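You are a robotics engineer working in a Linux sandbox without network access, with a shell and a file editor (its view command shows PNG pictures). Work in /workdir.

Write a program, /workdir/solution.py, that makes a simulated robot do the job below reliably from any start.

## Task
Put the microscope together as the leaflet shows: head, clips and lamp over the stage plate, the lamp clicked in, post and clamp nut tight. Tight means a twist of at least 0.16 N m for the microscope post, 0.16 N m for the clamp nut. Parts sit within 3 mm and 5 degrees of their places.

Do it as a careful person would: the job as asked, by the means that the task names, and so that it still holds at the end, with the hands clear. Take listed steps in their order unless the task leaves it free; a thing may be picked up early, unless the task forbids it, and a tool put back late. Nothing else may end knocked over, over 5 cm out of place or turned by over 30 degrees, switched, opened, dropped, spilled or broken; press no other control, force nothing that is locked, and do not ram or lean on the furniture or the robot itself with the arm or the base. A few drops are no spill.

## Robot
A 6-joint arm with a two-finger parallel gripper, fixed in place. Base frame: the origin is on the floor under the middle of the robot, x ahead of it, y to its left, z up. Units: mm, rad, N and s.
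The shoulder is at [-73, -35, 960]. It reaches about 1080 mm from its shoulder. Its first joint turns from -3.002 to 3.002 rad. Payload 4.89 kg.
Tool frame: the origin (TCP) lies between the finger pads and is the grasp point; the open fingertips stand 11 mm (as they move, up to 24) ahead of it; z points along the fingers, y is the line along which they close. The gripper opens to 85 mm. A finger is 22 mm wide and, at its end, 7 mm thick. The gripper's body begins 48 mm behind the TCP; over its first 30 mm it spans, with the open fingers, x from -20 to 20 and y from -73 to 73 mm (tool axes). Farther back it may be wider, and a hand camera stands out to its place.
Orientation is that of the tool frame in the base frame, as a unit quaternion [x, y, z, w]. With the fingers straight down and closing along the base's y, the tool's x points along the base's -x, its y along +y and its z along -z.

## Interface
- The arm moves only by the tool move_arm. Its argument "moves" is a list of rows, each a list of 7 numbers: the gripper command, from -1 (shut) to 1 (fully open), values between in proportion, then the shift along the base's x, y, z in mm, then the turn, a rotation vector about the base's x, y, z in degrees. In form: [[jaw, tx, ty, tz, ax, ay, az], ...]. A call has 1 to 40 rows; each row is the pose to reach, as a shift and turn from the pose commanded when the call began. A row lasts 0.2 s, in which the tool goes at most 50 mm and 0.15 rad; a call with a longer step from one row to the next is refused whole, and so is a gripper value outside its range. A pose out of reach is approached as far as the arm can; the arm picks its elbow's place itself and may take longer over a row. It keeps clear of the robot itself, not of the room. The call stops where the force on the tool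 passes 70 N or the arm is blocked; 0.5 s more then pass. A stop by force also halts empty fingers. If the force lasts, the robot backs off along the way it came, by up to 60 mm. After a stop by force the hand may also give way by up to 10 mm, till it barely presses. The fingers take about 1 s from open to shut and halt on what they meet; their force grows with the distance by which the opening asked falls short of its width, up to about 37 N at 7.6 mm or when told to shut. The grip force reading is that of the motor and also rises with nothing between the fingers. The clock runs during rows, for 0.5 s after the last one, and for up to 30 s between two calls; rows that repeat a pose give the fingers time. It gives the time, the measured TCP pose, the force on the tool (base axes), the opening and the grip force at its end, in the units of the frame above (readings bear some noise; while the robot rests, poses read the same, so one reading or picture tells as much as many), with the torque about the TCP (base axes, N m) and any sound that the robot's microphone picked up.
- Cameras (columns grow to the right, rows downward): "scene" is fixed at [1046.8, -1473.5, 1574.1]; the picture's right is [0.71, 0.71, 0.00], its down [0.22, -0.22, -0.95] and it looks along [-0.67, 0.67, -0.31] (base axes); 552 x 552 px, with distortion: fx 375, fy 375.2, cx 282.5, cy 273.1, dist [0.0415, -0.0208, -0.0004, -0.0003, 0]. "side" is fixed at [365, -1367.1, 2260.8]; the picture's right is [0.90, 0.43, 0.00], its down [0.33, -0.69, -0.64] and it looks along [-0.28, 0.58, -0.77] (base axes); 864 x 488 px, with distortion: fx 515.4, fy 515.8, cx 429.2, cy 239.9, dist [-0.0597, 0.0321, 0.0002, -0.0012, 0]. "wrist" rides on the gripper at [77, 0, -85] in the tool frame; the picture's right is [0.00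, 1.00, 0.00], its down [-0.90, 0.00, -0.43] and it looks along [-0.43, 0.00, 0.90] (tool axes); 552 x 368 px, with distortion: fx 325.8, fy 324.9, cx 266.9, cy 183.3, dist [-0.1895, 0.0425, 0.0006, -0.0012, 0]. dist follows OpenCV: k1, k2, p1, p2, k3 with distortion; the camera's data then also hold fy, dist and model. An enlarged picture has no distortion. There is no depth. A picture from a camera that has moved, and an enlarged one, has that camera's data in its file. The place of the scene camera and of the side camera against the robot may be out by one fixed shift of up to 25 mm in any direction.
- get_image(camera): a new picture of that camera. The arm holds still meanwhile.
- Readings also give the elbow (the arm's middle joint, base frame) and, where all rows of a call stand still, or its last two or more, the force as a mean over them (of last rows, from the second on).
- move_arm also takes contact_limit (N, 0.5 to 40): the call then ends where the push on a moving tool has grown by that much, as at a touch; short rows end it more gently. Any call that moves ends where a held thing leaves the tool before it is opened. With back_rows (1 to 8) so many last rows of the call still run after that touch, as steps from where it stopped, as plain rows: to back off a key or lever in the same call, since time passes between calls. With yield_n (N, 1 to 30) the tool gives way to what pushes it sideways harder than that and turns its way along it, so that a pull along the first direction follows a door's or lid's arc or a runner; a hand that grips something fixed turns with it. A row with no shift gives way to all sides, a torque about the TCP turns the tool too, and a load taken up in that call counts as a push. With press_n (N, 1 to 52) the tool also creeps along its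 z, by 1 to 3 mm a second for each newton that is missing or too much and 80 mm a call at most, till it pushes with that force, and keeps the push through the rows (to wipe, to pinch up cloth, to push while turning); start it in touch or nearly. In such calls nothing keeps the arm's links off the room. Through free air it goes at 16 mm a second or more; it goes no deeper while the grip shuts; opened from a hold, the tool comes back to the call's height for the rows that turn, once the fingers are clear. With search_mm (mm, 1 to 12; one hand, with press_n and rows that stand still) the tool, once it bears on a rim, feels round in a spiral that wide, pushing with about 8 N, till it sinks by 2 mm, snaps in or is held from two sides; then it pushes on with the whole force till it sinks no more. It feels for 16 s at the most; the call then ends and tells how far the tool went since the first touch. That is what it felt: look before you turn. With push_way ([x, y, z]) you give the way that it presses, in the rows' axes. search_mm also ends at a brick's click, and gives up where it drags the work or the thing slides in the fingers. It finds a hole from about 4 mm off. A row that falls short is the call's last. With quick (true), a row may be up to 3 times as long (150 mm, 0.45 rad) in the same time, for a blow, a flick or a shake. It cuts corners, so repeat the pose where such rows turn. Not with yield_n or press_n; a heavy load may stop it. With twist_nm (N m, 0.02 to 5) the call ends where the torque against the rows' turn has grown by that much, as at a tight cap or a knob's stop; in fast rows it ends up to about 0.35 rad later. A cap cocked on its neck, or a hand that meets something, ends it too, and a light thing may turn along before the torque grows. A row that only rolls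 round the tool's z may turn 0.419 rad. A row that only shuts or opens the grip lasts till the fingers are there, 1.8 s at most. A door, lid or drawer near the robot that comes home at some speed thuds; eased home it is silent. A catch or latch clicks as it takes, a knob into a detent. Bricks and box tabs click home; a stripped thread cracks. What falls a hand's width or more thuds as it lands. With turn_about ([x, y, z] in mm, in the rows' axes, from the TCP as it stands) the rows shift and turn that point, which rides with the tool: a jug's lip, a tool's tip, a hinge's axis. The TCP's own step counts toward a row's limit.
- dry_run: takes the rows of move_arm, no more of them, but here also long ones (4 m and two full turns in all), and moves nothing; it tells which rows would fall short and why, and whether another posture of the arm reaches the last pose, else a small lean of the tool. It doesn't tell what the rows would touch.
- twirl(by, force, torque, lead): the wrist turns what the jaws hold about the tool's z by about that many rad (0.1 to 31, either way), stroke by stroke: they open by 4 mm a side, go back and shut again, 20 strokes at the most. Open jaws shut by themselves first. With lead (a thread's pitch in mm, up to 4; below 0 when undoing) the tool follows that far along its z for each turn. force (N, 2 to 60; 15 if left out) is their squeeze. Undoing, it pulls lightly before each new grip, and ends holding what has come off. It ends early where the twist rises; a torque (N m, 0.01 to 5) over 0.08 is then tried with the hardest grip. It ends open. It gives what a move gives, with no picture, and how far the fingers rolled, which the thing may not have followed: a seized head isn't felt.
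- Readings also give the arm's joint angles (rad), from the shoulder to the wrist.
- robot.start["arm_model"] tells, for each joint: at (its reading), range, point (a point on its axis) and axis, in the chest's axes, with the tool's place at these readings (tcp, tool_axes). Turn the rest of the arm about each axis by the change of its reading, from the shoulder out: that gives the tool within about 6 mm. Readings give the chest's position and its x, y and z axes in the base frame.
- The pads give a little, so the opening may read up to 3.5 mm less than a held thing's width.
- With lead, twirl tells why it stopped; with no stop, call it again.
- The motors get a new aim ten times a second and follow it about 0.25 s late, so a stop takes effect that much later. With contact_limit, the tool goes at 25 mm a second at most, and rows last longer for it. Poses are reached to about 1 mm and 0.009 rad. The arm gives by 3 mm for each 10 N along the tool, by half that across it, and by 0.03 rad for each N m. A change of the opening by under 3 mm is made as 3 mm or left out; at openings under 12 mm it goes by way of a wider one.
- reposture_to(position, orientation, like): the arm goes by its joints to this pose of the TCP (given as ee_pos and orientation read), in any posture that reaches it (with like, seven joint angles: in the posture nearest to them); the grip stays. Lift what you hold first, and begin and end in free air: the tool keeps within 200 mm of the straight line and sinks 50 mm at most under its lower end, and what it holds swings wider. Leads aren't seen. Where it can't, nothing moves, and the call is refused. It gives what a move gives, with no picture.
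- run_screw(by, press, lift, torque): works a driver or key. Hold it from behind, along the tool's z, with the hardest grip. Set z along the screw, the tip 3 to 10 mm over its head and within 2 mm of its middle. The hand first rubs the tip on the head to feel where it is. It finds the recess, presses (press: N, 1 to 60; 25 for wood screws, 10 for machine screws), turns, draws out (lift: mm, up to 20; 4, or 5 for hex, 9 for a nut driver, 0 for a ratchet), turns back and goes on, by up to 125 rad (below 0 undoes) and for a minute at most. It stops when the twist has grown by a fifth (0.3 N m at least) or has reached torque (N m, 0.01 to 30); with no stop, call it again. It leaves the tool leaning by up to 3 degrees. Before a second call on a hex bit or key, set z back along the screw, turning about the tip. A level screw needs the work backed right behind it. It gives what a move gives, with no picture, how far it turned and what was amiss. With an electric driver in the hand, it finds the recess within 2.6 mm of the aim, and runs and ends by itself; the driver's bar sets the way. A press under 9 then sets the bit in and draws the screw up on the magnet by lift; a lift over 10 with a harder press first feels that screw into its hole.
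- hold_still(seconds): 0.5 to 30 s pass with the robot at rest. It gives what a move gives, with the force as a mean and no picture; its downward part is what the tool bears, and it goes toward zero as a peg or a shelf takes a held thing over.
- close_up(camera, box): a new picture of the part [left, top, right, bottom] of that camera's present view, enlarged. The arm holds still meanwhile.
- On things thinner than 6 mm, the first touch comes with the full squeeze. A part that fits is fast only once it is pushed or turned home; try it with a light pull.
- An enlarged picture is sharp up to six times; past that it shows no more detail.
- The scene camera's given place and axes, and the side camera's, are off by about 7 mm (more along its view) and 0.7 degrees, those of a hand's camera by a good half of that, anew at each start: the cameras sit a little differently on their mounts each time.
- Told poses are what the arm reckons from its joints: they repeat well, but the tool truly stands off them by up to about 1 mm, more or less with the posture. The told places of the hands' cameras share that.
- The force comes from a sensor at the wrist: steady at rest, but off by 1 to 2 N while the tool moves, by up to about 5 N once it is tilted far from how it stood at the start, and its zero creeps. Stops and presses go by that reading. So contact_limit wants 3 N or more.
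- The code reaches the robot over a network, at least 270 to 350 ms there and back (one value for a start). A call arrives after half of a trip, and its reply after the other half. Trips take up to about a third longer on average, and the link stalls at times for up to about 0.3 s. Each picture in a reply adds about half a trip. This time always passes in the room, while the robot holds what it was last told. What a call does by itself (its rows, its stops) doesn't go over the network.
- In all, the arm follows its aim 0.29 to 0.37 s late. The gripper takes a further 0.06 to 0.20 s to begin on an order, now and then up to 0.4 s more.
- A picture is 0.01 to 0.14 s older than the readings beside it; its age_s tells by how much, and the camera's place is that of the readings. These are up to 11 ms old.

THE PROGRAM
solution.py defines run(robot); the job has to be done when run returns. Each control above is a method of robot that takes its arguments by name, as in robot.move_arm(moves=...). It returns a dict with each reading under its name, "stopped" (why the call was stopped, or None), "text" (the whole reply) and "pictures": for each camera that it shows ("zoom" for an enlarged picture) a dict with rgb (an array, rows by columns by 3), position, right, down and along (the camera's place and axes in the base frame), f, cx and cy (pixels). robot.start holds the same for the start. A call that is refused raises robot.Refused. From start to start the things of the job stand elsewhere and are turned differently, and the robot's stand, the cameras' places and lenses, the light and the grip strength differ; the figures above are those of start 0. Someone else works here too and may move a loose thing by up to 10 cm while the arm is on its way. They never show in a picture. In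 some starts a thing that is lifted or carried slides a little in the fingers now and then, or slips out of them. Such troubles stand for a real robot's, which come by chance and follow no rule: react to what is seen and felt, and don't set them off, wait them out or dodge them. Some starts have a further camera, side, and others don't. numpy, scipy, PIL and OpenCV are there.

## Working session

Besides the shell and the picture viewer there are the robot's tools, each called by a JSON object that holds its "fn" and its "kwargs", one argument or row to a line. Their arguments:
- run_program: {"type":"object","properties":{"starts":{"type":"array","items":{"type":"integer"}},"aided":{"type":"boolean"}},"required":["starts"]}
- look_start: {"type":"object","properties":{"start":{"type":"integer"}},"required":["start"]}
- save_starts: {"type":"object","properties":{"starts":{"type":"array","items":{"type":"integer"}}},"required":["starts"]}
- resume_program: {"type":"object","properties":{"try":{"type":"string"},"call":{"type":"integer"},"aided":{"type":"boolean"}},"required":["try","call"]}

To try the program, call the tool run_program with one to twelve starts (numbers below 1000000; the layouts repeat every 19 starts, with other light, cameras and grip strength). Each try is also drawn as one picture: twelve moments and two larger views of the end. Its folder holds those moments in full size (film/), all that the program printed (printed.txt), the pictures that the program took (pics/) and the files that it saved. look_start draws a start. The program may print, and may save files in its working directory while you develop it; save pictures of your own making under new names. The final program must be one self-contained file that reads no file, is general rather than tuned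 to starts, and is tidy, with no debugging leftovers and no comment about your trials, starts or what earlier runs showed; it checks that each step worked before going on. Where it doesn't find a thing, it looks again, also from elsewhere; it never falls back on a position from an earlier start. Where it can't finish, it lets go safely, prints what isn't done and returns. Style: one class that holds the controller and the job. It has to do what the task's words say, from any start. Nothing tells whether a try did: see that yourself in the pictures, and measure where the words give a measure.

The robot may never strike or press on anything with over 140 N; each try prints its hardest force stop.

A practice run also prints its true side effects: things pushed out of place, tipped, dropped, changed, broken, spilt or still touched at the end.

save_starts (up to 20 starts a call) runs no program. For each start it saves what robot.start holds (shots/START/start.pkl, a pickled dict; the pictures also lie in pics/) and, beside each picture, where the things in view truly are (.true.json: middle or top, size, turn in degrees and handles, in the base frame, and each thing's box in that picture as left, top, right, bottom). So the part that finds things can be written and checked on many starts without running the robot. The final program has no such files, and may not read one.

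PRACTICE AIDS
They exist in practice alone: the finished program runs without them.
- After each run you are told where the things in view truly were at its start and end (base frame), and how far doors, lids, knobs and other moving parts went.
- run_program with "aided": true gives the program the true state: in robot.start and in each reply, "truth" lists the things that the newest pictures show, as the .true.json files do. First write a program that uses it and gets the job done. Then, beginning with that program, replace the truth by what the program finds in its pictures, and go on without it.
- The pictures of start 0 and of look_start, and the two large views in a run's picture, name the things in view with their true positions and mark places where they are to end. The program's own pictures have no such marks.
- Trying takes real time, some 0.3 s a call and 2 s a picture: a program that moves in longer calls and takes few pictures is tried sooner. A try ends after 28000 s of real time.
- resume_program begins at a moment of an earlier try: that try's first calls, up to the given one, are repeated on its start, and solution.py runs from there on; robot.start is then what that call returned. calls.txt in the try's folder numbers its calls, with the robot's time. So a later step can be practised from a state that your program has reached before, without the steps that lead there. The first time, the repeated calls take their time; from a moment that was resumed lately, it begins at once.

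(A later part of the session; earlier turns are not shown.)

```bash
cd /workdir/dev; ls; wc -l geo.py parts.py ctl_*.py dbg.py; cat mk.sh lg.sh; cat geo.py
```

```text
a1.py
a10.py
a11.py
a12.py
a13.py
a14.py
a15.py
a16.py
a17.py
a18.py
a19.py
a2.py
a3.py
a4.py
a5.py
a6.py
a7.py
a8.py
a9.py
base.py
cal2.pkl
core.py
ctl_1.py
ctl_2.py
ctl_3.py
ctl_4.py
ctl_5.py
dbg.py
e1.py
e2.py
e3.py
ed.py
f1.py
f2.py
f3.py
f4.py
f5.py
geo.py
lg.sh
mk.sh
mont.py
o1.txt
o2.txt
parts.py
pr.sh
r0.py
r1.py
r2.py
r3.py
r4.py
t.py
things0.pkl
things1.pkl
things11.pkl
things15.pkl
things16.pkl
things3.pkl
things5.pkl
things6.pkl
things7.pkl
things9.pkl
tools.py
vw.py
  301 geo.py
  161 parts.py
  164 ctl_1.py
   81 ctl_2.py
  139 ctl_3.py
  267 ctl_4.py
  232 ctl_5.py
   59 dbg.py
 1404 total
cd /workdir/dev; cat geo.py parts.py ctl_*.py > core.py; cat core.py "$@" > ../solution.py
# lg.sh rundir [from-pattern] : condensed log
f=/workdir/runs/$1/log.txt
grep -v "\] \(before\|base\|down\|shut\|grasp\|plan\) \|went since\|fingers rolled" $f | cut -c1-${2:-130}
import functools
import itertools

import cv2
import numpy as np
from scipy import ndimage
from scipy.spatial import KDTree
from scipy.spatial.transform import Rotation

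X, Y, Z = np.eye(3)
OTHER, DARK, LIGHT, CHROME = range(4)


def unit(v):
    v = np.asarray(v, float)
    return v / np.linalg.norm(v, axis=-1, keepdims=True)


def rotvec(v):
    return cv2.Rodrigues(np.asarray(v, float))[0]


def rot(axis, degrees):
    return rotvec(unit(axis) * np.radians(degrees))


def swing(a, b):
    """The least rotation that takes direction a to direction b."""
    a, b = unit(a), unit(b)
    axis = np.cross(a, b)
    if np.linalg.norm(axis) < 1e-9:
        axis = np.cross(a, Y if abs(a[1]) < 0.9 else X)
    return rotvec(unit(axis) * np.arccos(np.clip(a @ b, -1, 1)))


def turn_between(a, b):
    """Rotation vector (base axes) that takes rotation a to rotation b."""
    return Rotation.from_matrix(b[:3, :3] @ a[:3, :3].T).as_rotvec()


def pose(p=(0, 0, 0), R=None):
    T = np.eye(4)
    T[:3, 3] = p
    if R is not None:
        T[:3, :3] = R
    return T


def inv(T):
    return pose(-T[:3, :3].T @ T[:3, 3], T[:3, :3].T)


def apply(T, points):
    return np.asarray(points, float) @ T[:3, :3].T + T[:3, 3]


def lathe(profile, colour, at=None, rims=(), limbs=()):
    """A turned shape from (radius, height) pairs, running counter-clockwise round the material.

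    rims and limbs index the corners and sides whose outlines are sharp enough to measure by."""
    return dict(profile=np.array(profile, float), colour=colour, at=pose() if at is None else at,
                rims=rims, limbs=limbs)


def box(low, high, colour, at=None, edges=''):
    """A box; edges holds 't' for those round its top, 'b' its bottom and 'v' the upright ones."""
    return dict(low=np.array(low, float), high=np.array(high, float), colour=colour,
                at=pose() if at is None else at, edges=edges)


def placed(shapes, T):
    return [dict(s, at=T @ s['at']) for s in shapes]


def circle(r, z, gap):
    a = np.linspace(0, 2 * np.pi, max(12, int(2 * np.pi * r / gap)), endpoint=False)
    return np.c_[r * np.cos(a), r * np.sin(a), np.full(len(a), z)]


def surface(shapes, gap=2.5):
    """Points about gap mm apart all over the shapes."""
    def spaced(a, b):
        return np.linspace(a, b, 2 + int(np.linalg.norm(b - a) / gap))

    clouds = []
    for s in shapes:
        if 'profile' in s:
            sides = zip(s['profile'], s['profile'][1:])
            points = np.vstack([circle(r, z, gap) for a, b in sides for r, z in spaced(a, b)])
        else:
            points = np.stack(np.meshgrid(*map(spaced, s['low'], s['high'])), axis=-1).reshape(-1, 3)
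            points = points[np.any((points == s['low']) | (points == s['high']), axis=1)]
        clouds.append(apply(s['at'], points))
    points = np.vstack(clouds)
    return points[np.unique(np.round(points / (0.4 * gap)), axis=0, return_index=True)[1]]


def cast(shapes, eye, points):
    """First hit of the rays from eye through points: fraction of the way, and colour (-1: none)."""
    best = np.full(len(points), np.inf)
    colour = np.full(len(points), -1)
    with np.errstate(all='ignore'):
        for s in shapes:
            R = s['at'][:3, :3]
            o = (eye - s['at'][:3, 3]) @ R
            d = (points - eye) @ R
            if 'profile' in s:
                (r0, z0), (r1, z1) = s['profile'][:-1].T[:, :, None], s['profile'][1:].T[:, :, None]
                z1 = np.where(z1 == z0, z0 + 0.01, z1)
                k = (r1 - r0) / (z1 - z0)
                ro = r0 + k * (o[2] - z0)
                a = d[:, 0] ** 2 + d[:, 1] ** 2 - (k * d[:, 2]) ** 2
                b = d[:, :2] @ o[:2] - k * ro * d[:, 2]
                root = np.sqrt(b * b - a * (o[:2] @ o[:2] - ro * ro))
                t = np.stack([(-b - root) / a, (-b + root) / a])
                u = (o[2] + t * d[:, 2] - z0) / (z1 - z0)
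                t = np.where((u >= 0) & (u <= 1) & (t > 0), t, np.inf).min(axis=(0, 1))
            else:
                ta, tb = (s['low'] - o) / d, (s['high'] - o) / d
                near, far = np.minimum(ta, tb).max(axis=1), np.maximum(ta, tb).min(axis=1)
                t = np.where((near <= far) & (near > 0), near, np.inf)
            colour[t < best] = s['colour']
            best = np.minimum(best, t)
    return best, colour


def outline(shapes, eye, gap, counts=None):
    """Points and tangents along the edges and limbs of shapes, about gap mm apart, as seen from eye."""
    points, tangents = [], []

    def line(a, b, T):
        n = max(2, int(np.linalg.norm(b - a) / gap))
        points.append(apply(T, a + np.outer((np.arange(n) + 1) / (n + 1), b - a)))
        tangents.append(np.tile(T[:3, :3] @ unit(b - a), (n, 1)))

    for s in shapes:
        T = s['at']
        if 'profile' in s:
            o = (eye - T[:3, 3]) @ T[:3, :3]
            for i in s['rims']:
                rim = circle(*s['profile'][i], gap)
                points.append(apply(T, rim))
                tangents.append(unit(np.cross(Z, rim)) @ T[:3, :3].T)
            for i in s['limbs']:
                (r0, z0), (r1, z1) = s['profile'][i:i + 2]
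                c = (r0 + (r1 - r0) * (o[2] - z0) / (z1 - z0)) / (np.hypot(o[0], o[1]) + 1e-9)
                if abs(c) < 0.9:
                    for a in np.arctan2(o[1], o[0]) + np.array([1, -1]) * np.arccos(c):
                        e = np.array([np.cos(a), np.sin(a), 0])
                        line(e * r0 + Z * z0, e * r1 + Z * z1, T)
        else:
            (x0, y0, z0), (x1, y1, z1) = s['low'], s['high']
            ring = np.array([[x0, y0, 0], [x1, y0, 0], [x1, y1, 0], [x0, y1, 0], [x0, y0, 0]])
            for a, b in zip(ring, ring[1:]):
                for kind, p, q in (('t', a + Z * z1, b + Z * z1), ('b', a + Z * z0, b + Z * z0),
                                   ('v', a + Z * z0, a + Z * z1)):
                    if kind in s['edges']:
                        line(p, q, T)
    if not points:
        return np.zeros((0, 3)), np.zeros((0, 3))
    return np.vstack(points), np.vstack(tangents)


def project(view, points):
    c = (points - view['T'][:3, 3]) @ view['T'][:3, :3]
    return c[..., :2] / np.maximum(c[..., 2:], 1.0) * view['f'] + view['c']


def sample(image, uv):
    """Bilinear values of image at the pixel places uv (rows, columns, 2)."""
    return cv2.remap(image, uv.astype(np.float32), None, cv2.INTER_LINEAR, borderMode=cv2.BORDER_REPLICATE)


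def seen_edges(view, shapes, others, gap):
    """The visible outline points of shapes, with their pixels and unit normals in the picture."""
    eye = view['T'][:3, 3]
    points, tangents = outline(shapes, eye, gap)
    uv = project(view, points)
    h, w = view['image'].shape[:2]
    keep = (uv[:, 0] > 4) & (uv[:, 0] < w - 5) & (uv[:, 1] > 4) & (uv[:, 1] < h - 5)
    keep &= (1 - cast(shapes + others, eye, points)[0]) * np.linalg.norm(points - eye, axis=1) < 0.8
    along = unit(project(view, points + 0.2 * tangents) - uv + 1e-9)
    return points[keep], uv[keep], np.c_[-along[:, 1], along[:, 0]][keep]


def edge_offsets(view, uv, normal, reach):
    """Signed distance in pixels to the nearest clear edge along each normal, and its strength."""
    steps = np.arange(-np.ceil(reach) - 2, np.ceil(reach) + 2.1, 0.5)
    across = uv[:, None] + steps[None, :, None] * normal[:, None]
    side = np.c_[normal[:, 1], -normal[:, 0]][:, None] * 1.5
    values = sum(sample(view['image'], across + k * side) for k in (-1, 0, 1)) / 3
    slope = np.linalg.norm(values[:, 4:] - values[:, :-4], axis=2) / 2
    steps = steps[3:-3]
    left, mid, right = slope[:, :-2], slope[:, 1:-1], slope[:, 2:]
    merit = ((mid >= left) & (mid > right)) * np.sqrt(np.minimum(mid, 25)) * np.exp(-(steps / reach) ** 2)
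    rows, i = np.arange(len(uv)), merit.argmax(axis=1)
    left, mid, right = left[rows, i], mid[rows, i], right[rows, i]
    fine = np.clip(0.5 * (left - right) / (left - 2 * mid + right - 1e-6), -0.5, 0.5)
    return steps[i] + 0.5 * fine, mid * (merit[rows, i] > 0)


def fit(shapes, T, views, others=(), reaches=(2.5, 1.6, 1.0, 0.6, 0.4, 0.3), slack=(5, 5, 5, 5, 5, 5),
        axes=np.eye(3), pivot=(0, 0, 0), wobble=0.3, camera=None):
    """Refines the pose T till the outlines of shapes lie on the edges in the views.

    slack is how far T may be off, in mm along and degrees about axes; wobble how far each view's
    place may be. With camera (the mount's error so far) that is refined too. Returns the pose,
    the share of the outline that found an edge, the mount's error, and each view's own shift."""
    prior = np.r_[slack[:3], np.radians(slack[3:]), [10, 10, 15], np.radians([1, 1, 1]), [wobble] * 3 * len(views)]
    prior = 1 / prior ** 2
    total, support = np.zeros(len(prior)), 0.0
    for reach in reaches:
        centre, rows, offsets, weights, scales = apply(T, pivot), [], [], [], []
        for i, view in enumerate(views):
            at = view['T'] if camera is None else view['told'] @ camera
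            view = dict(view, T=pose(total[12 + 3 * i:15 + 3 * i]) @ at)
            px = view['f'] / np.linalg.norm(centre - at[:3, 3])
            hidden = list(others) + view.get('hand', [])
            points, uv, normal = seen_edges(view, placed(shapes, T), hidden, max(0.7, 3 / px))
            if len(points) < 5:
                continue
            offset, strength = edge_offsets(view, uv, normal, max(1.6, reach * px))
            c = apply(inv(view['T']), points)
            slope = np.c_[normal, -np.sum(normal * c[:, :2], axis=1) / c[:, 2]] * view['f'] / c[:, 2:]
            world = slope @ at[:3, :3].T
            row = np.zeros((len(points), len(prior)))
            row[:, :6] = np.c_[world @ axes, np.cross(points - centre, world) @ axes]
            if camera is not None:
                row[:, 6:12] = -np.c_[slope, np.cross(c, slope)]
            row[:, 12 + 3 * i:15 + 3 * i] = -world
            rows.append(row)
            offsets.append(offset)
            weights.append(np.clip((strength - 1.2) / 4, 0, 1))
            scales.append(np.tile([max(0.6, 0.4 * reach * px), max(1.0, 0.25 * px)], (len(points), 1)))
        if not rows:
            return T, 0.0, camera, total[12:].reshape(-1, 3)
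        J, offset, weight, scale = np.vstack(rows), np.concatenate(offsets), np.concatenate(weights), np.vstack(scales)
        step = np.zeros(len(prior))
        for _ in range(6):
            w = weight / (1 + ((offset - J @ step) / scale[:, 0]) ** 2) ** 2 / scale[:, 0] ** 2 / 3
            step = np.linalg.solve((J.T * w) @ J + np.diag(prior), (J.T * w) @ offset - prior * total)
        total += step
        support = float(np.mean(weight * (np.abs(offset - J @ step) < scale[:, 1])))
        T = pose(centre + axes @ step[:3], rotvec(axes @ step[3:6])) @ pose(-centre) @ T
        if camera is not None:
            camera = camera @ pose(step[6:9], rotvec(step[9:12]))
    return T, support, camera, total[12:].reshape(-1, 3)


def from_above(view, image, height, low, high, cell):
    """The image laid onto a level plane; rows run along y and columns along x."""
    x, y = np.meshgrid(np.arange(low[0], high[0], cell), np.arange(low[1], high[1], cell))
    uv = project(view, np.dstack([x, y, np.full(x.shape, height)]))
    return cv2.remap(image, uv.astype(np.float32), None, cv2.INTER_LINEAR)


def probes(shapes, count=50):
    """Three groups of (x, y, z, colour) rows: points on top of, all over and just beside the shapes."""
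    cloud, eye = surface(shapes), 1e4 * Z
    x, y = np.meshgrid(*(np.arange(cloud[:, i].min() - 6, cloud[:, i].max() + 6) for i in (0, 1)))
    share, colour = (a.reshape(x.shape) for a in cast(shapes, eye, np.c_[x.ravel(), y.ravel(), 0 * x.ravel()]))
    distance, nearest = ndimage.distance_transform_edt(colour < 0, return_indices=True)
    plain = DARK if np.all(colour <= DARK) else CHROME
    table = np.dstack([x, y, 1e4 * (1 - share[tuple(nearest)]), np.where(colour < 0, plain, colour)])
    top, beside = table[ndimage.binary_erosion(colour > OTHER)], table[(distance > 3) & (distance < 5)]
    matt = [s for s in shapes if s['colour'] in (DARK, LIGHT)]
    body = np.pad(surface(matt), ((0, 0), (0, 1)), constant_values=OTHER) if matt else top
    return [rows[np.random.default_rng(0).permutation(len(rows))[:count]] for rows in (top, body, beside)]


def sweep(views, shapes, rests, area, size, cell=2.0):
    """Scored poses on the level area of this size at which the colours in the views suit the shapes."""
    pad = int(80 / cell)
    columns, rows = (int(length / cell) for length in size)
    x, y = np.meshgrid(*(cell * (np.arange(-pad, n + pad) - n / 2) for n in (columns, rows)))

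    @functools.cache
    def layer(colour, level):
        points = apply(area, np.dstack([x, y, np.full(x.shape, 3.0 * level)]))
        seen = np.array([sample(v['classes'][colour], project(v, points)) for v in views])
        return np.where(np.isfinite(seen).sum(axis=0) > 1, np.fmin.reduce(seen), 0)

    def match(group, R):
        shifts = np.round(group[:, :3] @ R.T / [cell, cell, 3]).astype(int) + [pad, pad, 0]
        return sum(layer(colour, level)[j:j + rows, i:i + columns]
                   for (i, j, level), colour in zip(shifts, group[:, 3])) / len(group)

    found = []
    for k, rest in enumerate(rests):
        top, body, beside = probes(placed(shapes, rest))
        for R in (rot(Z, yaw) for yaw in range(0, 360, 6)):
            score = np.sqrt(match(top, R)) * match(body, R) * (1 - 0.65 * match(beside, R))
            for j, i in np.argwhere((score > 0.36) & (score == ndimage.maximum_filter(score, 9))):
                place = [x[j + pad, i + pad], y[j + pad, i + pad], 0]
                found.append((float(score[j, i]) * (0.9 if k else 1.0), area @ pose(place, R) @ rest))
    return found


def corners_of(boxes):
    """All corners of boxes given by their low and high ones."""
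    return boxes[:, np.array(list(np.ndindex(2, 2, 2))), np.arange(3)].reshape(-1, 3)
```

```bash
cd /workdir/dev; cat parts.py ctl_1.py
```

```text
def rod(a, b, profile, colour, **marks):
    """A lathe shape along the line from a to b; profile is a function of the length."""
    a, b = np.array(a, float), np.array(b, float)
    return lathe(profile(np.linalg.norm(b - a)), colour, pose(a, swing(Z, b - a)), **marks)


def disc(x, y, radius, z=0.05):
    return lathe([(radius, z), (0, z)], OTHER, pose([x, y, 0]), rims=[0])


def cup(x, y, outer, inner, height):
    return lathe([(outer, 0), (outer, height), (inner, height), (inner, 0)], OTHER, pose([x, y, 0]),
                 rims=[1, 2], limbs=[0])


def rounded_box(low, high, r, colour):
    low, high = np.array(low, float), np.array(high, float)
    corners = [np.array(c) for c in itertools.product(*zip(low + r, high - r))]
    return [box(low + r * (1 - axis), high - r * (1 - axis), colour) for axis in (X, Y, Z)] + [
        rod(a, b, lambda n: [(r, 0), (r, n)], colour, limbs=[0])
        for a, b in itertools.combinations(corners, 2) if np.sum(a != b) == 1]


def tray(*holders):
    corners = [(137.3, 102.3, 5.5), (-137.3, 102.3, 5.5), (-137.3, -102.3, 5.5), (137.3, -102.3, 5.5)]
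    return list(holders) + [rod(a, b, lambda n: [(2.5, 0), (2.5, n)], OTHER, limbs=[0])
                            for a, b in zip(corners, corners[1:] + corners)]


def resting(kind, R, lift=0.0):
    """The pose of a part that lies turned by R, centred over the origin, lift above the floor."""
    cloud = CLOUDS[kind] @ R.T
    low, high = cloud.min(axis=0), cloud.max(axis=0)
    return pose([*-(low + high)[:2] / 2, lift - low[2]], R)


LAMP_HOLDER = (-65, 60, 13)
FLIP_ANGLE = 84
TIGHT, PITCH = 0.23, 1.25
TUBES = [pose([x, -13.6, 99.4], rot(X, 25)) for x in (-28, 28)]
NECK = [(0, 0, 27), (0, 0, 42.7), (0, -2.8, 52.9), (0, -9.8, 57.7), (0, -18.9, 53.1)]
SHAPES = {
    'stand-tray': tray(cup(62, -30, 6.5, 2.1, 13), cup(109, -30, 6.5, 2.1, 13), cup(5, 54.5, 17.5, 13.6, 10),
                       lathe([(20, 0), (20, 7), (0, 7)], OTHER, pose([85, 47, 0]))),
    'optics-tray': tray(cup(-65, 60, 10.4, 3.1, 13), cup(55, 35, 27.6, 23.6, 12)),
    'foot': [box([-60, -85, -22], [60, 85, 0], LIGHT, edges='t'),
             disc(0, -25, 29.4), disc(21, 14, 2.1), disc(-21, 14, 2.1), disc(44, 22, 5.4, 0.2),
             lathe([(16, 0), (16, 4), (3.9, 4)], LIGHT, pose([0, 58, 0]), rims=[1]),
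             lathe([(3.9, 4), (3.9, 15.5), (0, 15.5)], CHROME, pose([0, 58, 0]), limbs=[0])],
    'plate': [lathe([(0, 0), (28.3, 0), (29, 0.7), (29, 6.5), (28.5, 7), (0, 7)], DARK, rims=[2, 3])],
    'clip': [lathe([(0, -10), (1.9, -10), (1.9, 0), (6, 0), (6, 11.5), (5, 12.6)], CHROME, rims=[3, 5], limbs=[1, 3]),
             lathe([(5, 12.6), (0, 12.6)], LIGHT),
             box([-4, -44, 2.8], [4, -5, 3.6], LIGHT, edges='t')],
    'lamp': [lathe([(0, 0), (9, 0), (9, 24.8), (3.5, 27.5), (0, 27.5)], DARK, rims=[1, 2], limbs=[1]),
             lathe([(0, -10), (2.9, -10), (2.9, 0)], CHROME, limbs=[1]),
             rod((0, -17.5, 53), (0, -25.5, 42.1), lambda n: [(0, 0), (4, 0), (6.4, 3.7), (6.4, n), (0, n)], DARK,
                 rims=[3], limbs=[1, 2])]
    + [rod(a, b, lambda n: [(0, 0), (2.7, 0), (2.7, n), (0, n)], CHROME, limbs=[1]) for a, b in zip(NECK, NECK[1:])],
    'post': [lathe([(0, 0), (13, 0), (13, 70), (10, 70), (10, 118.5), (8, 120.7), (3.9, 120.7), (3.9, 133), (0, 133)],
                   CHROME, rims=[2, 3, 4, 5, 7], limbs=[1, 3, 6])],
    'ring': [lathe([(10.3, 0.8), (18, 0.8), (18, 11.3), (10.3, 11.3), (10.3, 0.8)], DARK, rims=[0, 1, 2, 3], limbs=[1])],
    'arm': [lathe([(10.2, 0), (18, 0), (18, 40), (10.2, 40), (10.2, 0)], LIGHT, rims=[1, 2, 3], limbs=[1]),
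            lathe([(23.3, 9), (29.5, 9), (29.5, 26), (24.5, 26), (23.3, 25), (23.3, 9)], LIGHT, pose([0, -83, 0]),
                  rims=[0, 1, 2, 3], limbs=[1]),
            box([-14, -48.8, 2], [14, -12, 39.7], LIGHT, edges='t'), box([-11, -57, 10], [11, -48.8, 25], LIGHT)]
    + [lathe([(0, 14.3), (12.5, 14.3), (12.5, 26.6), (7, 28.6), (0, 28.6)], DARK, pose([0, -34, 21.5], rot(Y, a)),
             rims=[1, 2, 3], limbs=[1]) for a in (-90, 90)],
    'nut': [lathe([(0, 0.7), (15.1, 0.7), (15.1, 12), (14.6, 12), (14.6, 15.8), (8, 17.5), (0, 18)], DARK,
                  rims=[1, 4], limbs=[1])],
    'head': [lathe([(0, 0), (21.7, 0), (22.7, 1), (22.7, 38)], DARK, rims=[2], limbs=[2])]
    + rounded_box([-44, -25, 38], [44, 25, 72.3], 4, LIGHT)
    + [lathe([(14.5, -38), (14.5, 0), (12, 0), (11.6, -0.5), (11.6, -22), (0, -22)], DARK, at, rims=[1, 2], limbs=[0])
       for at in TUBES],
    'eyepiece': [lathe([(0, 0.5), (11.2, 0.5), (11.2, 20)], CHROME, rims=[1], limbs=[1]),
                 lathe([(11.2, 20), (14.3, 20), (14.3, 25.6), (14.3, 27.8), (14.3, 41.5), (12.9, 44), (8.5, 44)], DARK,
                       rims=[1, 2, 3, 5, 6], limbs=[1, 3]),
                 lathe([(8.5, 44), (0, 44)], OTHER)],
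}
CLOUDS = {kind: surface(shapes) for kind, shapes in SHAPES.items()}
MIDDLES = {kind: (cloud.min(axis=0) + cloud.max(axis=0)) / 2 for kind, cloud in CLOUDS.items()}
RADII = {kind: np.linalg.norm(cloud - MIDDLES[kind], axis=1).max() for kind, cloud in CLOUDS.items()}
UPRIGHT = np.eye(3)
RESTS = {kind: [resting(kind, *way) for way in ways] for kind, ways in {
    'head': [(UPRIGHT,), (rot(X, -90),), (rot(X, 88),), (rot(Y, 90),), (rot(Y, -90),)],
    'arm': [(UPRIGHT,), (rot(Y, 90),), (rot(Y, -90),), (rot(X, 180),)],
    'plate': [(UPRIGHT, 7), (UPRIGHT,)],
    'post': [(UPRIGHT,), (rot(X, 90),)],
    'eyepiece': [(UPRIGHT,), (rot(X, 180),), (rot(X, 90),)],
    'ring': [(UPRIGHT,)],
    'nut': [(UPRIGHT,), (rot(X, 180),), (rot(X, 90),)],
    'lamp': [(UPRIGHT, 3), (rot(Y, 90) @ rot(Z, 6),), (rot(Y, -90) @ rot(Z, -6),)],
    'clip': [(UPRIGHT, 3), (rot(X, 16),), (rot(X, 168),), (rot(Y, 90),), (rot(Y, -90),)],
}.items()}
# Where a part may be gripped: the y of an upright line through it, from and to which height on that line,
# how wide the part is there, and the directions of the closing line (degrees about z, from the part's y).
GRIPS = {
    'plate': [(0, 0.5, 7, 58, [0])],
    'clip': [(0, 0, 12, 12, [90, 270]), (0, 4, 12, 12, [0, 180])],
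    'lamp': [(0, 0, 24.8, 18, [90, 270, 6, -6, 174, 186]), (0, 28, 43, 5.4, [6, -6, 174, 186])],
    'post': [(0, 85, 118, 20, [0]), (0, 35, 70, 26, [0])],
    'ring': [(0, 0.5, 11.5, 36, [0])],
    'arm': [(-15.4, 27, 40, 66.8, [0, 180])],
    'nut': [(0, 1, 15, 30, [0])],
    'head': [(0, 42, 69, 50, [0, 180])],
    'eyepiece': [(0, 22, 42, 28.6, [0])],
}
# The leaflet's steps: the part, what it goes onto, its place there, and how far it goes in.
STEPS = {
    'plate': ('foot', pose([0, -25, -3.5]), 4),
    'clip 1': ('foot', pose([-21, 14, 0]), 10),
    'clip 2': ('foot', pose([21, 14, 0]), 10),
    'lamp': ('foot', pose([44, 22, 0], rot(Z, -43.1)), 10),
    'post': ('foot', pose([0, 58, 4]), 12),
    'ring': ('foot', pose([0, 58, 74]), 64),
    'arm': ('foot', pose([0, 58, 86]), 52),
    'nut': ('foot', pose([0, 58, 126.5]), 12),
    'head': ('arm', pose([0, -83, -12]), 38),
    'eyepiece 1': ('head', TUBES[0] @ pose([0, 0, -20]), 20),
    'eyepiece 2': ('head', TUBES[1] @ pose([0, 0, -20]), 20),
}
ROUND = ('plate', 'post', 'ring', 'nut', 'eyepiece')
TRAYS = ('stand-tray', 'optics-tray')
SCREWED = {'post': 5.4, 'nut': 7.4}  # how far above its place each meets the thread
FASTENED = ('lamp', 'post', 'nut')
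PARTS = ('head', 'arm', 'plate', 'post', 'eyepiece 1', 'eyepiece 2', 'ring', 'nut', 'lamp', 'clip 1', 'clip 2')


def kind_of(name):
    return name.split()[0]


def floor_rests(kind):
    """The rests of a part that need no holder."""
    return [rest for rest in RESTS[kind] if apply(rest, CLOUDS[kind])[:, 2].min() < 1]


def apart(kind, a, b):
    """How far two poses of a part differ, in mm and in degrees; a round part may be turned about its axis."""
    middle = MIDDLES[kind]
    cosine = a[:3, 2] @ b[:3, 2] if kind in ROUND else (np.trace(a[:3, :3].T @ b[:3, :3]) - 1) / 2
    return np.linalg.norm(apply(a, middle) - apply(b, middle)), np.degrees(np.arccos(np.clip(cosine, -1, 1)))


def spins(kind, T):
    """The poses that a part at T can't be told from; for a round part, the first has its y level."""
    if kind not in ROUND:
        return [T]
    start = np.degrees(np.arctan2(T[2, 1], T[2, 0]))
    return [T @ pose(R=rot(Z, start + turn)) for turn in range(0, 360, 20)]


def grip_cost(grip, depth):
    """How poor a grip is when the fingertips go this far past the part's axis: by the length that the pads hold."""
    held = 0.5 * np.count_nonzero(grip['strip'] < depth - 0.7)
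    return 14 / held + 6 / grip['width'] if held >= 2 else np.inf


class Trouble(Exception):
    """A step that did not go as it should."""


CAMERA_MOUNT = pose([77, 0, -85], Rotation.from_matrix([[0, -0.9028, -0.43], [1, 0, 0], [0, -0.43, 0.9028]]).as_matrix())
DOWN = np.diag([-1.0, 1.0, -1.0])
BENCH_GUESS = 740.0
WRIST_RADIUS = 62.0


def tip(width):
    """How far the fingertips stand ahead of the TCP at this opening."""
    return 24.3 - 57.15 * (1 - np.sqrt(1 - ((width / 2 - 5.87) / 57.15) ** 2))


def hand_boxes(width):
    """The fingers, links, body and camera as boxes (low and high corners) in the tool frame."""
    h, t = width / 2, tip(width)
    side = np.array([[[-11, h, t - 7], [11, h + 8, t]], [[-11, h, t - 38], [11, h + 13, t - 7]],
                     [[-19, h, t - 60], [19, h + 32, t - 38]], [[-20, 0, -90], [20, max(h + 32, 68), -50]]])
    other = np.stack([side[:, 0], side[:, 1]], axis=1)
    other[:, :, 1] = -side[:, ::-1, 1]
    return np.vstack([side, other, [[[-52, -42, -150], [40, 42, -70]], [[40, -17, -125], [104, 17, -78]],
                                    [[-45, -45, -300], [45, 45, -150]]]])


class MicroscopeJob:
    """Controls the arm and assembles the microscope."""

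    def __init__(self, robot):
        self.robot = robot
        model = robot.start['arm_model']
        points = np.array(model['point']) + robot.start['chest position']
        side = unit(model['axis'][1])
        flat = points - np.outer(points @ side, side)
        self.shoulder = points[0]
        self.side_offset = (points[6] - points[0]) @ side
        self.upper_arm = np.linalg.norm(flat[3] - flat[1])
        self.forearm = np.linalg.norm(flat[4] - flat[3])
        tcp, axes = np.array(model['tcp']) + robot.start['chest position'], np.array(model['tool_axes'])
        self.hand_length = (tcp - points[5]) @ axes[2]
        self.wrist_length = (points[4] - points[6]) @ unit(model['axis'][5])
        self.roll_limit = model['range'][6][1]
        self.lens = robot.start['pictures']['wrist']
        self.camera_error = pose()
        self.jaw, self.held_width = 1.0, 0.0
        self.things, self.done, self.held, self.grasp = {}, [], None, pose()
        self.views, self.last_seen, self.fastened = {}, {}, set()
        self.floor, self.white = BENCH_GUESS, np.ones(3)
        self.take(robot.start)

    # ---------------------------------------------------------------- arm

    def take(self, reply):
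        self.reply = reply
        self.tool = pose(reply['ee_pos'], Rotation.from_quat(reply['orientation']).as_matrix())
        self.force = np.array(reply['contact_force'], float)
        self.width = float(reply['gripper_width'])
        return reply

    def posture(self, T):
        """Elbow-up posture for the tool pose T: the angles that orient the tool, the wrist's
        joints and the reach to spare in mm (negative where T can't be taken)."""
        z = T[:3, 2]
        wrist = T[:3, 3] - self.hand_length * z
        r = wrist - self.shoulder
        pan = np.arctan2(r[1], r[0]) - np.arcsin(min(1.0, self.side_offset / np.hypot(r[0], r[1])))
        out, side = np.array([np.cos(pan), np.sin(pan), 0]), np.array([-np.sin(pan), np.cos(pan), 0])
        axis = unit(np.cross(side, z))
        inner = wrist + self.wrist_length * axis
        span = np.hypot((inner - self.shoulder) @ out, inner[2] - self.shoulder[2])
        roll = np.arctan2(-axis @ T[:3, 1], axis @ T[:3, 0])
        angles = np.array([pan, np.arctan2(axis[2], -axis @ out), np.arccos(side @ z), roll])
        spare = min(self.upper_arm + self.forearm - 8 - span, span - 240, 300 * (self.roll_limit - 0.12 - abs(roll)))
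        return angles, np.array([wrist, inner, inner - self.side_offset * side]), spare

    @staticmethod
    def orientation(angles):
        pan, pitch, yaw, roll = angles
        out, side = np.array([np.cos(pan), np.sin(pan), 0]), np.array([-np.sin(pan), np.cos(pan), 0])
        axis = -out * np.cos(pitch) + Z * np.sin(pitch)
        z = side * np.cos(yaw) + np.cross(axis, side) * np.sin(yaw)
        x = axis * np.cos(roll) + np.cross(z, axis) * np.sin(roll)
        return np.c_[x, np.cross(z, x), z]

    def between(self, a, b, step=40.0, turn=0.13):
        """Poses from a (left out) to b on a straight line, turning the way the wrist's range allows."""
        qa, qb = self.posture(a)[0], self.posture(b)[0]
        n = int(max(1, np.ceil(np.linalg.norm(b[:3, 3] - a[:3, 3]) / step),
                    np.ceil(np.linalg.norm(turn_between(a, b)) / turn), np.ceil(abs(qb[3] - qa[3]) / turn)))
        while True:
            way = [pose(a[:3, 3] + (b[:3, 3] - a[:3, 3]) * k / n, self.orientation(qa + (qb - qa) * k / n))
                   for k in range(1, n + 1)]
            if max(np.linalg.norm(turn_between(p, q)) for p, q in zip([a] + way, way)) <= 1.1 * turn:
                return way
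            n += 1 + n // 8

    def follow(self, way, settle=2, **options):
        """Runs through these tool poses; False if a call was stopped."""
        way = list(way) + [way[-1]] * settle
        origin = self.tool
        for first in range(0, len(way), 40):
            part = way[first:first + 40]
            rows = [[self.jaw, *(T[:3, 3] - origin[:3, 3]), *np.degrees(turn_between(origin, T))] for T in part]
            self.take(self.robot.move_arm(moves=[[float(v) for v in row] for row in rows], **options))
            origin = part[-1]
            self.mind_load()
            if self.reply['stopped'] or np.linalg.norm(self.tool[:3, 3] - origin[:3, 3]) > 15:
                return False
        return True

    def move(self, T, step=40.0, turn=0.13, **options):
        return self.follow(self.between(self.tool, T, step, turn), **options)

    def set_jaws(self, width):
        self.jaw = float(np.clip(width / 42.5 - 1, -1, 1))
        self.take(self.robot.move_arm(moves=[[self.jaw, 0, 0, 0, 0, 0, 0]] * 2))

    def press(self, axis, force, **options):
        """Pushes the held part against axis with this force."""
        rows = [[self.jaw, 0, 0, 0, 0, 0, 0]] * 8
        self.take(self.robot.move_arm(moves=rows, press_n=force, push_way=(-axis).tolist(), **options))
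        self.mind_load()

    def mind_load(self):
        if self.held and self.width < self.held_width - 3 and self.width < 0.6 * self.held_width:
            self.lose()

    def lose(self):
        name, self.held = self.held, None
        self.last_seen[name] = apply(self.tool @ self.grasp, MIDDLES[kind_of(name)])
        del self.things[name]
        self.set_jaws(60)
        raise Trouble('it slipped out of the fingers')

    def note(self, *a):
        pass

    # ---------------------------------------------------------------- pictures

    def picture(self, centre, radius):
        """An enlarged, undistorted wrist picture of the ball round centre."""
        lens = self.lens
        height, width = lens['rgb'].shape[:2]
        c = apply(inv(self.tool @ CAMERA_MOUNT @ self.camera_error), centre)
        xy = c[:2] / c[2]
        r2 = xy @ xy
        u, v = xy * (1 + lens['dist'][0] * r2 + lens['dist'][1] * r2 * r2) * lens['f'] + [lens['cx'], lens['cy']]
        half = float(np.clip(lens['f'] * radius / c[2], height / 12, height / 2))
        wide = min(half * width / height, width / 2)
        u, v = np.clip(u, wide, width - wide), np.clip(v, half, height - half)
        shot = self.robot.close_up(camera='wrist', box=[int(u - wide), int(v - half), int(u + wide), int(v + half)])
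        return self.make_view(shot['pictures']['zoom'])

    def make_view(self, shot):
        told = self.tool @ CAMERA_MOUNT
        image = cv2.GaussianBlur(np.asarray(shot['rgb'], np.float32), (0, 0), 0.9)
        return dict(image=image, told=told, T=told @ self.camera_error, f=shot['f'],
                    c=np.array([shot['cx'], shot['cy']]),
                    hand=[box(low, high, DARK, self.tool) for low, high in hand_boxes(self.width)[:8]])

    def viewpoint(self, centre, distance, heading, slant):
        """Tool pose whose camera sees centre above the fingers, looking slant degrees off the vertical."""
        R = rot(Z, heading) @ rot(Y, 15 - slant) @ DOWN
        eye = centre - distance * (R @ rot(Y, -15) @ Z)
        return pose(eye - R @ CAMERA_MOUNT[:3, 3], R)
```

```bash
cd /workdir/dev; cat ctl_2.py ctl_3.py
```

```text
    # ---------------------------------------------------------------- finding the work

    def foot_in(self, view):
        """The foot's pose if this view shows it: a pale oblong of its size that bears its holes."""
        image = view['image']
        bright = image.sum(axis=2)
        pale = (image[..., 0] > 0.96 * image[..., 1]) & (bright > 0.55 * np.percentile(bright, 98))
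        low, cell = view['T'][:2, 3] - 700, 2.0
        plan = from_above(view, pale.astype(np.uint8), BENCH_GUESS + 22, low, low + 1400, cell)
        plan = cv2.morphologyEx(plan, cv2.MORPH_OPEN, np.ones((5, 5), np.uint8))
        best = (None, 0.55)
        for contour in cv2.findContours(plan, cv2.RETR_EXTERNAL, cv2.CHAIN_APPROX_SIMPLE)[0]:
            centre, size, angle = cv2.minAreaRect(contour)
            short, long = sorted(np.array(size) * cell)
            if not (100 < short < 155 and 140 < long < 210):
                continue
            middle = np.r_[low + np.array(centre) * cell, BENCH_GUESS + 22]
            for flip, scale in itertools.product((0, 180), (1.0, 172 / long)):
                eye = view['T'][:3, 3]
                T = pose(eye + (middle - eye) * scale, rot(Z, angle + flip + 90 * (size[0] > size[1])))
                T, support = fit(SHAPES['foot'], T, [view], reaches=(12, 8, 5, 3, 2, 1), slack=(20, 20, 20, 1, 1, 10))[:2]
                support *= fit(SHAPES['foot'][1:], T, [view], reaches=(1,), slack=[0.1] * 6)[1]
                if support > best[1]:
                    best = (T, support)
        return best[0]

    def search_foot(self):
        """Sweeps the surroundings with the wrist camera, starting where the arm stands."""
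        r = self.tool[:3, 3] - self.shoulder
        first = np.degrees(np.arctan2(r[1], r[0]))
        for radius, turn in itertools.product((500, 620), (0, -30, -60, 30, 60, -90, 90)):
            R = rot(Z, first + turn)
            T = pose(self.shoulder + R @ [radius, 0, 160], R @ rot(Y, -12) @ DOWN)
            if abs(first + turn) < 140 and self.move(T):
                foot = self.foot_in(self.picture(apply(T, [0, 0, 300]), 1000))
                if foot is not None:
                    return foot
        return None

    def calibrate(self):
        """Finds how the wrist camera sits on its mount, the foot's exact pose, and the light's colour."""
        views = self.look(self.cloud('foot'), 7, 260, ['foot'])
        foot, support, self.camera_error, _ = fit(
            SHAPES['foot'], self.things['foot'], views, reaches=(12, 8, 5, 3, 2, 1.2, 0.8, 0.5, 0.3, 0.3),
            slack=(20, 20, 20, 0.01, 0.01, 5), camera=self.camera_error)
        self.things['foot'], self.floor = foot, foot[2, 3] - 22
        spots = apply(foot, [[[45, -40, 0], [-45, -40, 0], [-40, 40, 0], [0, 25, 0], [35, 50, 0]]])
        self.white = np.median([sample(v['image'], project(v, spots)) for v in views], axis=(0, 1, 2)) / [1, 0.97, 0.88]
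        return support > 0.8

    def blue_patches(self, view):
        """The level poses of the tray-sized blue patches in a view."""
        image = view['image'] / self.white
        low, cell = view['T'][:2, 3] - 900, 2.0
        blue = (image[..., 2] > 1.15 * image[..., 1]).astype(np.uint8)
        plan = cv2.morphologyEx(from_above(view, blue, self.floor + 9, low, low + 1800, cell), cv2.MORPH_OPEN, np.ones((2, 2)))
        found = []
        for contour in cv2.findContours(plan, cv2.RETR_EXTERNAL, cv2.CHAIN_APPROX_SIMPLE)[0]:
            centre, size, angle = cv2.minAreaRect(contour)
            if 120 < min(size) * cell < 260 and max(size) * cell < 340:
                found.append(pose([*(low + np.array(centre) * cell), self.floor + 4], rot(Z, angle + 90 * (size[0] < size[1]))))
        return found

    def survey(self):
        """Looks over the trays beside the foot and finds the parts that are still to be fitted."""
        foot = self.things['foot']
        overview = self.look(apply(foot, [[-400, 0, 0], [400, 0, 0]]), 1, 560)[0]
        areas = []
        for patch in self.blue_patches(overview):
            views = self.look(apply(patch, [[-120, -85, 0], [120, 85, 40]]), 3, 420)
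            guesses = [T for view in views for T in self.blue_patches(view) if np.linalg.norm(T[:3, 3] - patch[:3, 3]) < 100]
            fits = [(*fit(SHAPES[kind], T @ pose(R=rot(Z, flip)), views, reaches=(5, 3, 1.5, 1), slack=(9, 9, 0.01, 0.01, 0.01, 3))[:2], kind)
                    for T in guesses[:2] or [patch] for kind in TRAYS for flip in (0, 180)]
            T, _, kind = max(fits, key=lambda f: fit(SHAPES[f[2]][:-4], f[0], views, reaches=(1,), slack=[0.1] * 6)[1])
            T = self.things[kind] = fit(SHAPES[kind][:-4], T, views, reaches=(3, 2, 1.2, 1), slack=(3, 3, 0.01, 0.01, 0.01, 0.3))[0]
            areas.append((views, T, (300, 230)))
        for name in PARTS:
            T, score = self.recognise(name, areas)
            if score > 0.3:
                self.things[name] = T

    def classify(self, view, known):
        """Marks how dark, light or just colourless each pixel is; known things' pixels are left open."""
        image = view['image'] / self.white
        level = image.mean(axis=2)
        plain = np.clip((0.125 - (image[..., 1] - image[..., 0]) / (level + 0.05)) / 0.06, 0, 1)
        px = view['f'] / (view['T'][2, 3] - self.floor)
        covered = np.zeros(level.shape, bool)
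        for name in known:
            u, v = np.round(project(view, self.cloud(name))).astype(int).T
            inside = (u >= 0) & (u < level.shape[1]) & (v >= 0) & (v < level.shape[0])
            covered[v[inside], u[inside]] = True
        covered = ndimage.binary_dilation(covered, iterations=int(2 * px) + 1)
        covered[[0, -1]] = covered[:, [0, -1]] = True
        maps = {OTHER: ndimage.grey_closing(plain, int(20 * px)), CHROME: plain,
                DARK: plain * np.clip((0.66 - level) / 0.15, 0, 1), LIGHT: plain * np.clip((level - 0.32) / 0.12, 0, 1)}
        view['classes'] = {colour: np.where(covered, np.nan, ndimage.maximum_filter(value, 3)).astype(np.float32)
                           for colour, value in maps.items()}

    def cloud(self, name):
        return apply(self.things[name], CLOUDS[kind_of(name)])

    def shapes_near(self, centre, radius, without=()):
        return [s for name, T in self.things.items() if name not in without and 'tray' not in name
                and np.linalg.norm(self.cloud(name) - centre, axis=1).min() < radius
                for s in placed(SHAPES[kind_of(name)], T)]

    def refine(self, name, T, views, reaches=(3, 2, 1.2, 0.7, 0.4, 0.3)):
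        """Fits a loose part's pose to the views; returns it and how much of its outline was seen."""
        kind = kind_of(name)
        middle = MIDDLES[kind]
        others = self.shapes_near(apply(T, middle), 110, [name])
        tilt = 10 if kind in ('clip', 'lamp') else 0.2 if abs(T[2, 2]) > 0.999 else 5
        return fit(SHAPES[kind], T, views, others, reaches, (5, 5, 4, tilt, tilt, 10), pivot=middle)[:2]

    def recognise(self, name, areas):
        """Searches areas (views, pose, size) for a part; returns its likeliest pose and a score."""
        kind = kind_of(name)
        guesses = []
        for views, area, size in areas:
            for view in views:
                self.classify(view, [n for n in self.things if n != name and 'tray' not in n])
            guesses += [(*guess, views) for guess in sweep(views, SHAPES[kind], RESTS[kind], area, size)
                        if apply(inv(self.things['foot']), guess[1][:3, 3])[1] < 150]
        best, tried = (None, 0.0), []
        for colours, T, views in sorted(guesses, key=lambda guess: -guess[0]):
            if len(tried) < 10 and colours > best[1] and not any(np.all(np.less(apart(kind, T, U), (6, 25))) for U in tried):
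                tried.append(T)
                T, edges = self.refine(name, T, views)
                if colours * edges > best[1]:
                    best = (T, colours * edges)
        return best

    # ---------------------------------------------------------------- keeping track of the parts

    def goal(self, name):
        base, place, _ = STEPS[name]
        return self.things[base] @ place

    def engaged(self, name):
        """Whether a part is on or in its seat, though perhaps not yet home."""
        if STEPS[name][0] not in self.done + ['foot']:
            return False
        T = inv(self.goal(name)) @ self.things[name]
        return np.hypot(*T[:2, 3]) < 5 and -4 < T[2, 3] < STEPS[name][2] + 4 and T[2, 2] > 0.96

    def sits(self, name):
        distance, angle = apart(kind_of(name), self.things[name], self.goal(name))
        return distance < 2.2 and angle < (1.5 if name == 'arm' else 3.5)

    def measure(self, name):
        """Fits a part's pose to new pictures from close by; False if it is not where it was taken to be."""
        views = self.views[name] = self.look(self.cloud(name), 2, 220, [name])
        T, support = self.refine(name, self.things[name], views)
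        if support < 0.8 and not self.engaged(name):
            area = pose([*self.cloud(name).mean(axis=0)[:2], self.floor + 4])
            other = self.recognise(name, [(views, area, (48, 48))])[0]
            if other is not None:
                T, support = max((T, support + 0.02), self.refine(name, other, views), key=lambda found: found[1])
        self.note('measure', name, support, T)
        if support > 0.5:
            self.things[name] = T
        return support > 0.5

    def locate(self, name):
        """Finds a part's exact pose; if it is gone, searches from its last place outward."""
        if name in self.things:
            if self.measure(name):
                return
            self.last_seen[name] = self.things.pop(name)[:3, 3]
        foot = self.things['foot']
        near = self.last_seen.get(name, foot[:3, 3])
        tiles = apply(foot, list(itertools.product((0, -230, 230, -460, 460), (40, -110), [0])))
        for centre in [near] + sorted(tiles, key=lambda tile: np.linalg.norm(tile - near)):
            area = pose([*centre[:2], self.floor + 3], foot[:3, :3])
            try:
                views = self.look(apply(area, [[-120, -110, 0], [120, 110, 40]]), 3, 420)
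            except Trouble:
                continue
            T, score = self.recognise(name, [(views, area, (280, 260))])
            self.note('search', name, score, T)
            if score > 0.25:
                self.things[name] = T
                if self.measure(name):
                    return
                del self.things[name]
        raise Trouble('it cannot be found')

    def review(self, name):
        """Looks whether the loose parts round this one are still in their places, and finds those that aren't."""
        centre = self.cloud(name).mean(axis=0)
        near = [other for other in self.things if other in STEPS and other != name and other not in self.done
                and np.linalg.norm(self.cloud(other).mean(axis=0) - centre) < 180]
        if near:
            views = self.look(np.vstack([self.cloud(other) for other in near]), 1, 380, near)
            for other in near:
                T, support = self.refine(other, self.things[other], views, (2, 1.2, 0.7))
                if support < 0.4 or apart(kind_of(other), T, self.things[other])[0] > 6:
                    self.note('review', other, support, T)
                    self.locate(other)

    def shift(self, base, T):
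        """Takes T as the pose of base, and lets the parts fitted to it go along."""
        change = T @ inv(self.things[base])
        self.things[base] = T
        for name in self.done:
            if STEPS[name][0] == base:
                self.shift(name, change @ self.things[name])

    def base_stands(self, base):
        """Looks past the held part whether what it goes onto is still in its place."""
        view = self.picture(apply(self.things[base], MIDDLES[base]), RADII[base] + 10)
        view['hand'] += placed(SHAPES[kind_of(self.held)], self.tool @ self.grasp)
        others = self.shapes_near(self.things[base][:3, 3], 150, [base, self.held])
        T, support = fit(SHAPES[base], self.things[base], [view], others, slack=(3, 3, 0.05, 0.02, 0.02, 2))[:2]
        self.note('base', base, support, T)
        if support > 0.6 and apart(base, T, self.things[base])[0] > 1.5:
            self.shift(base, T)
        return support > 0.35
```

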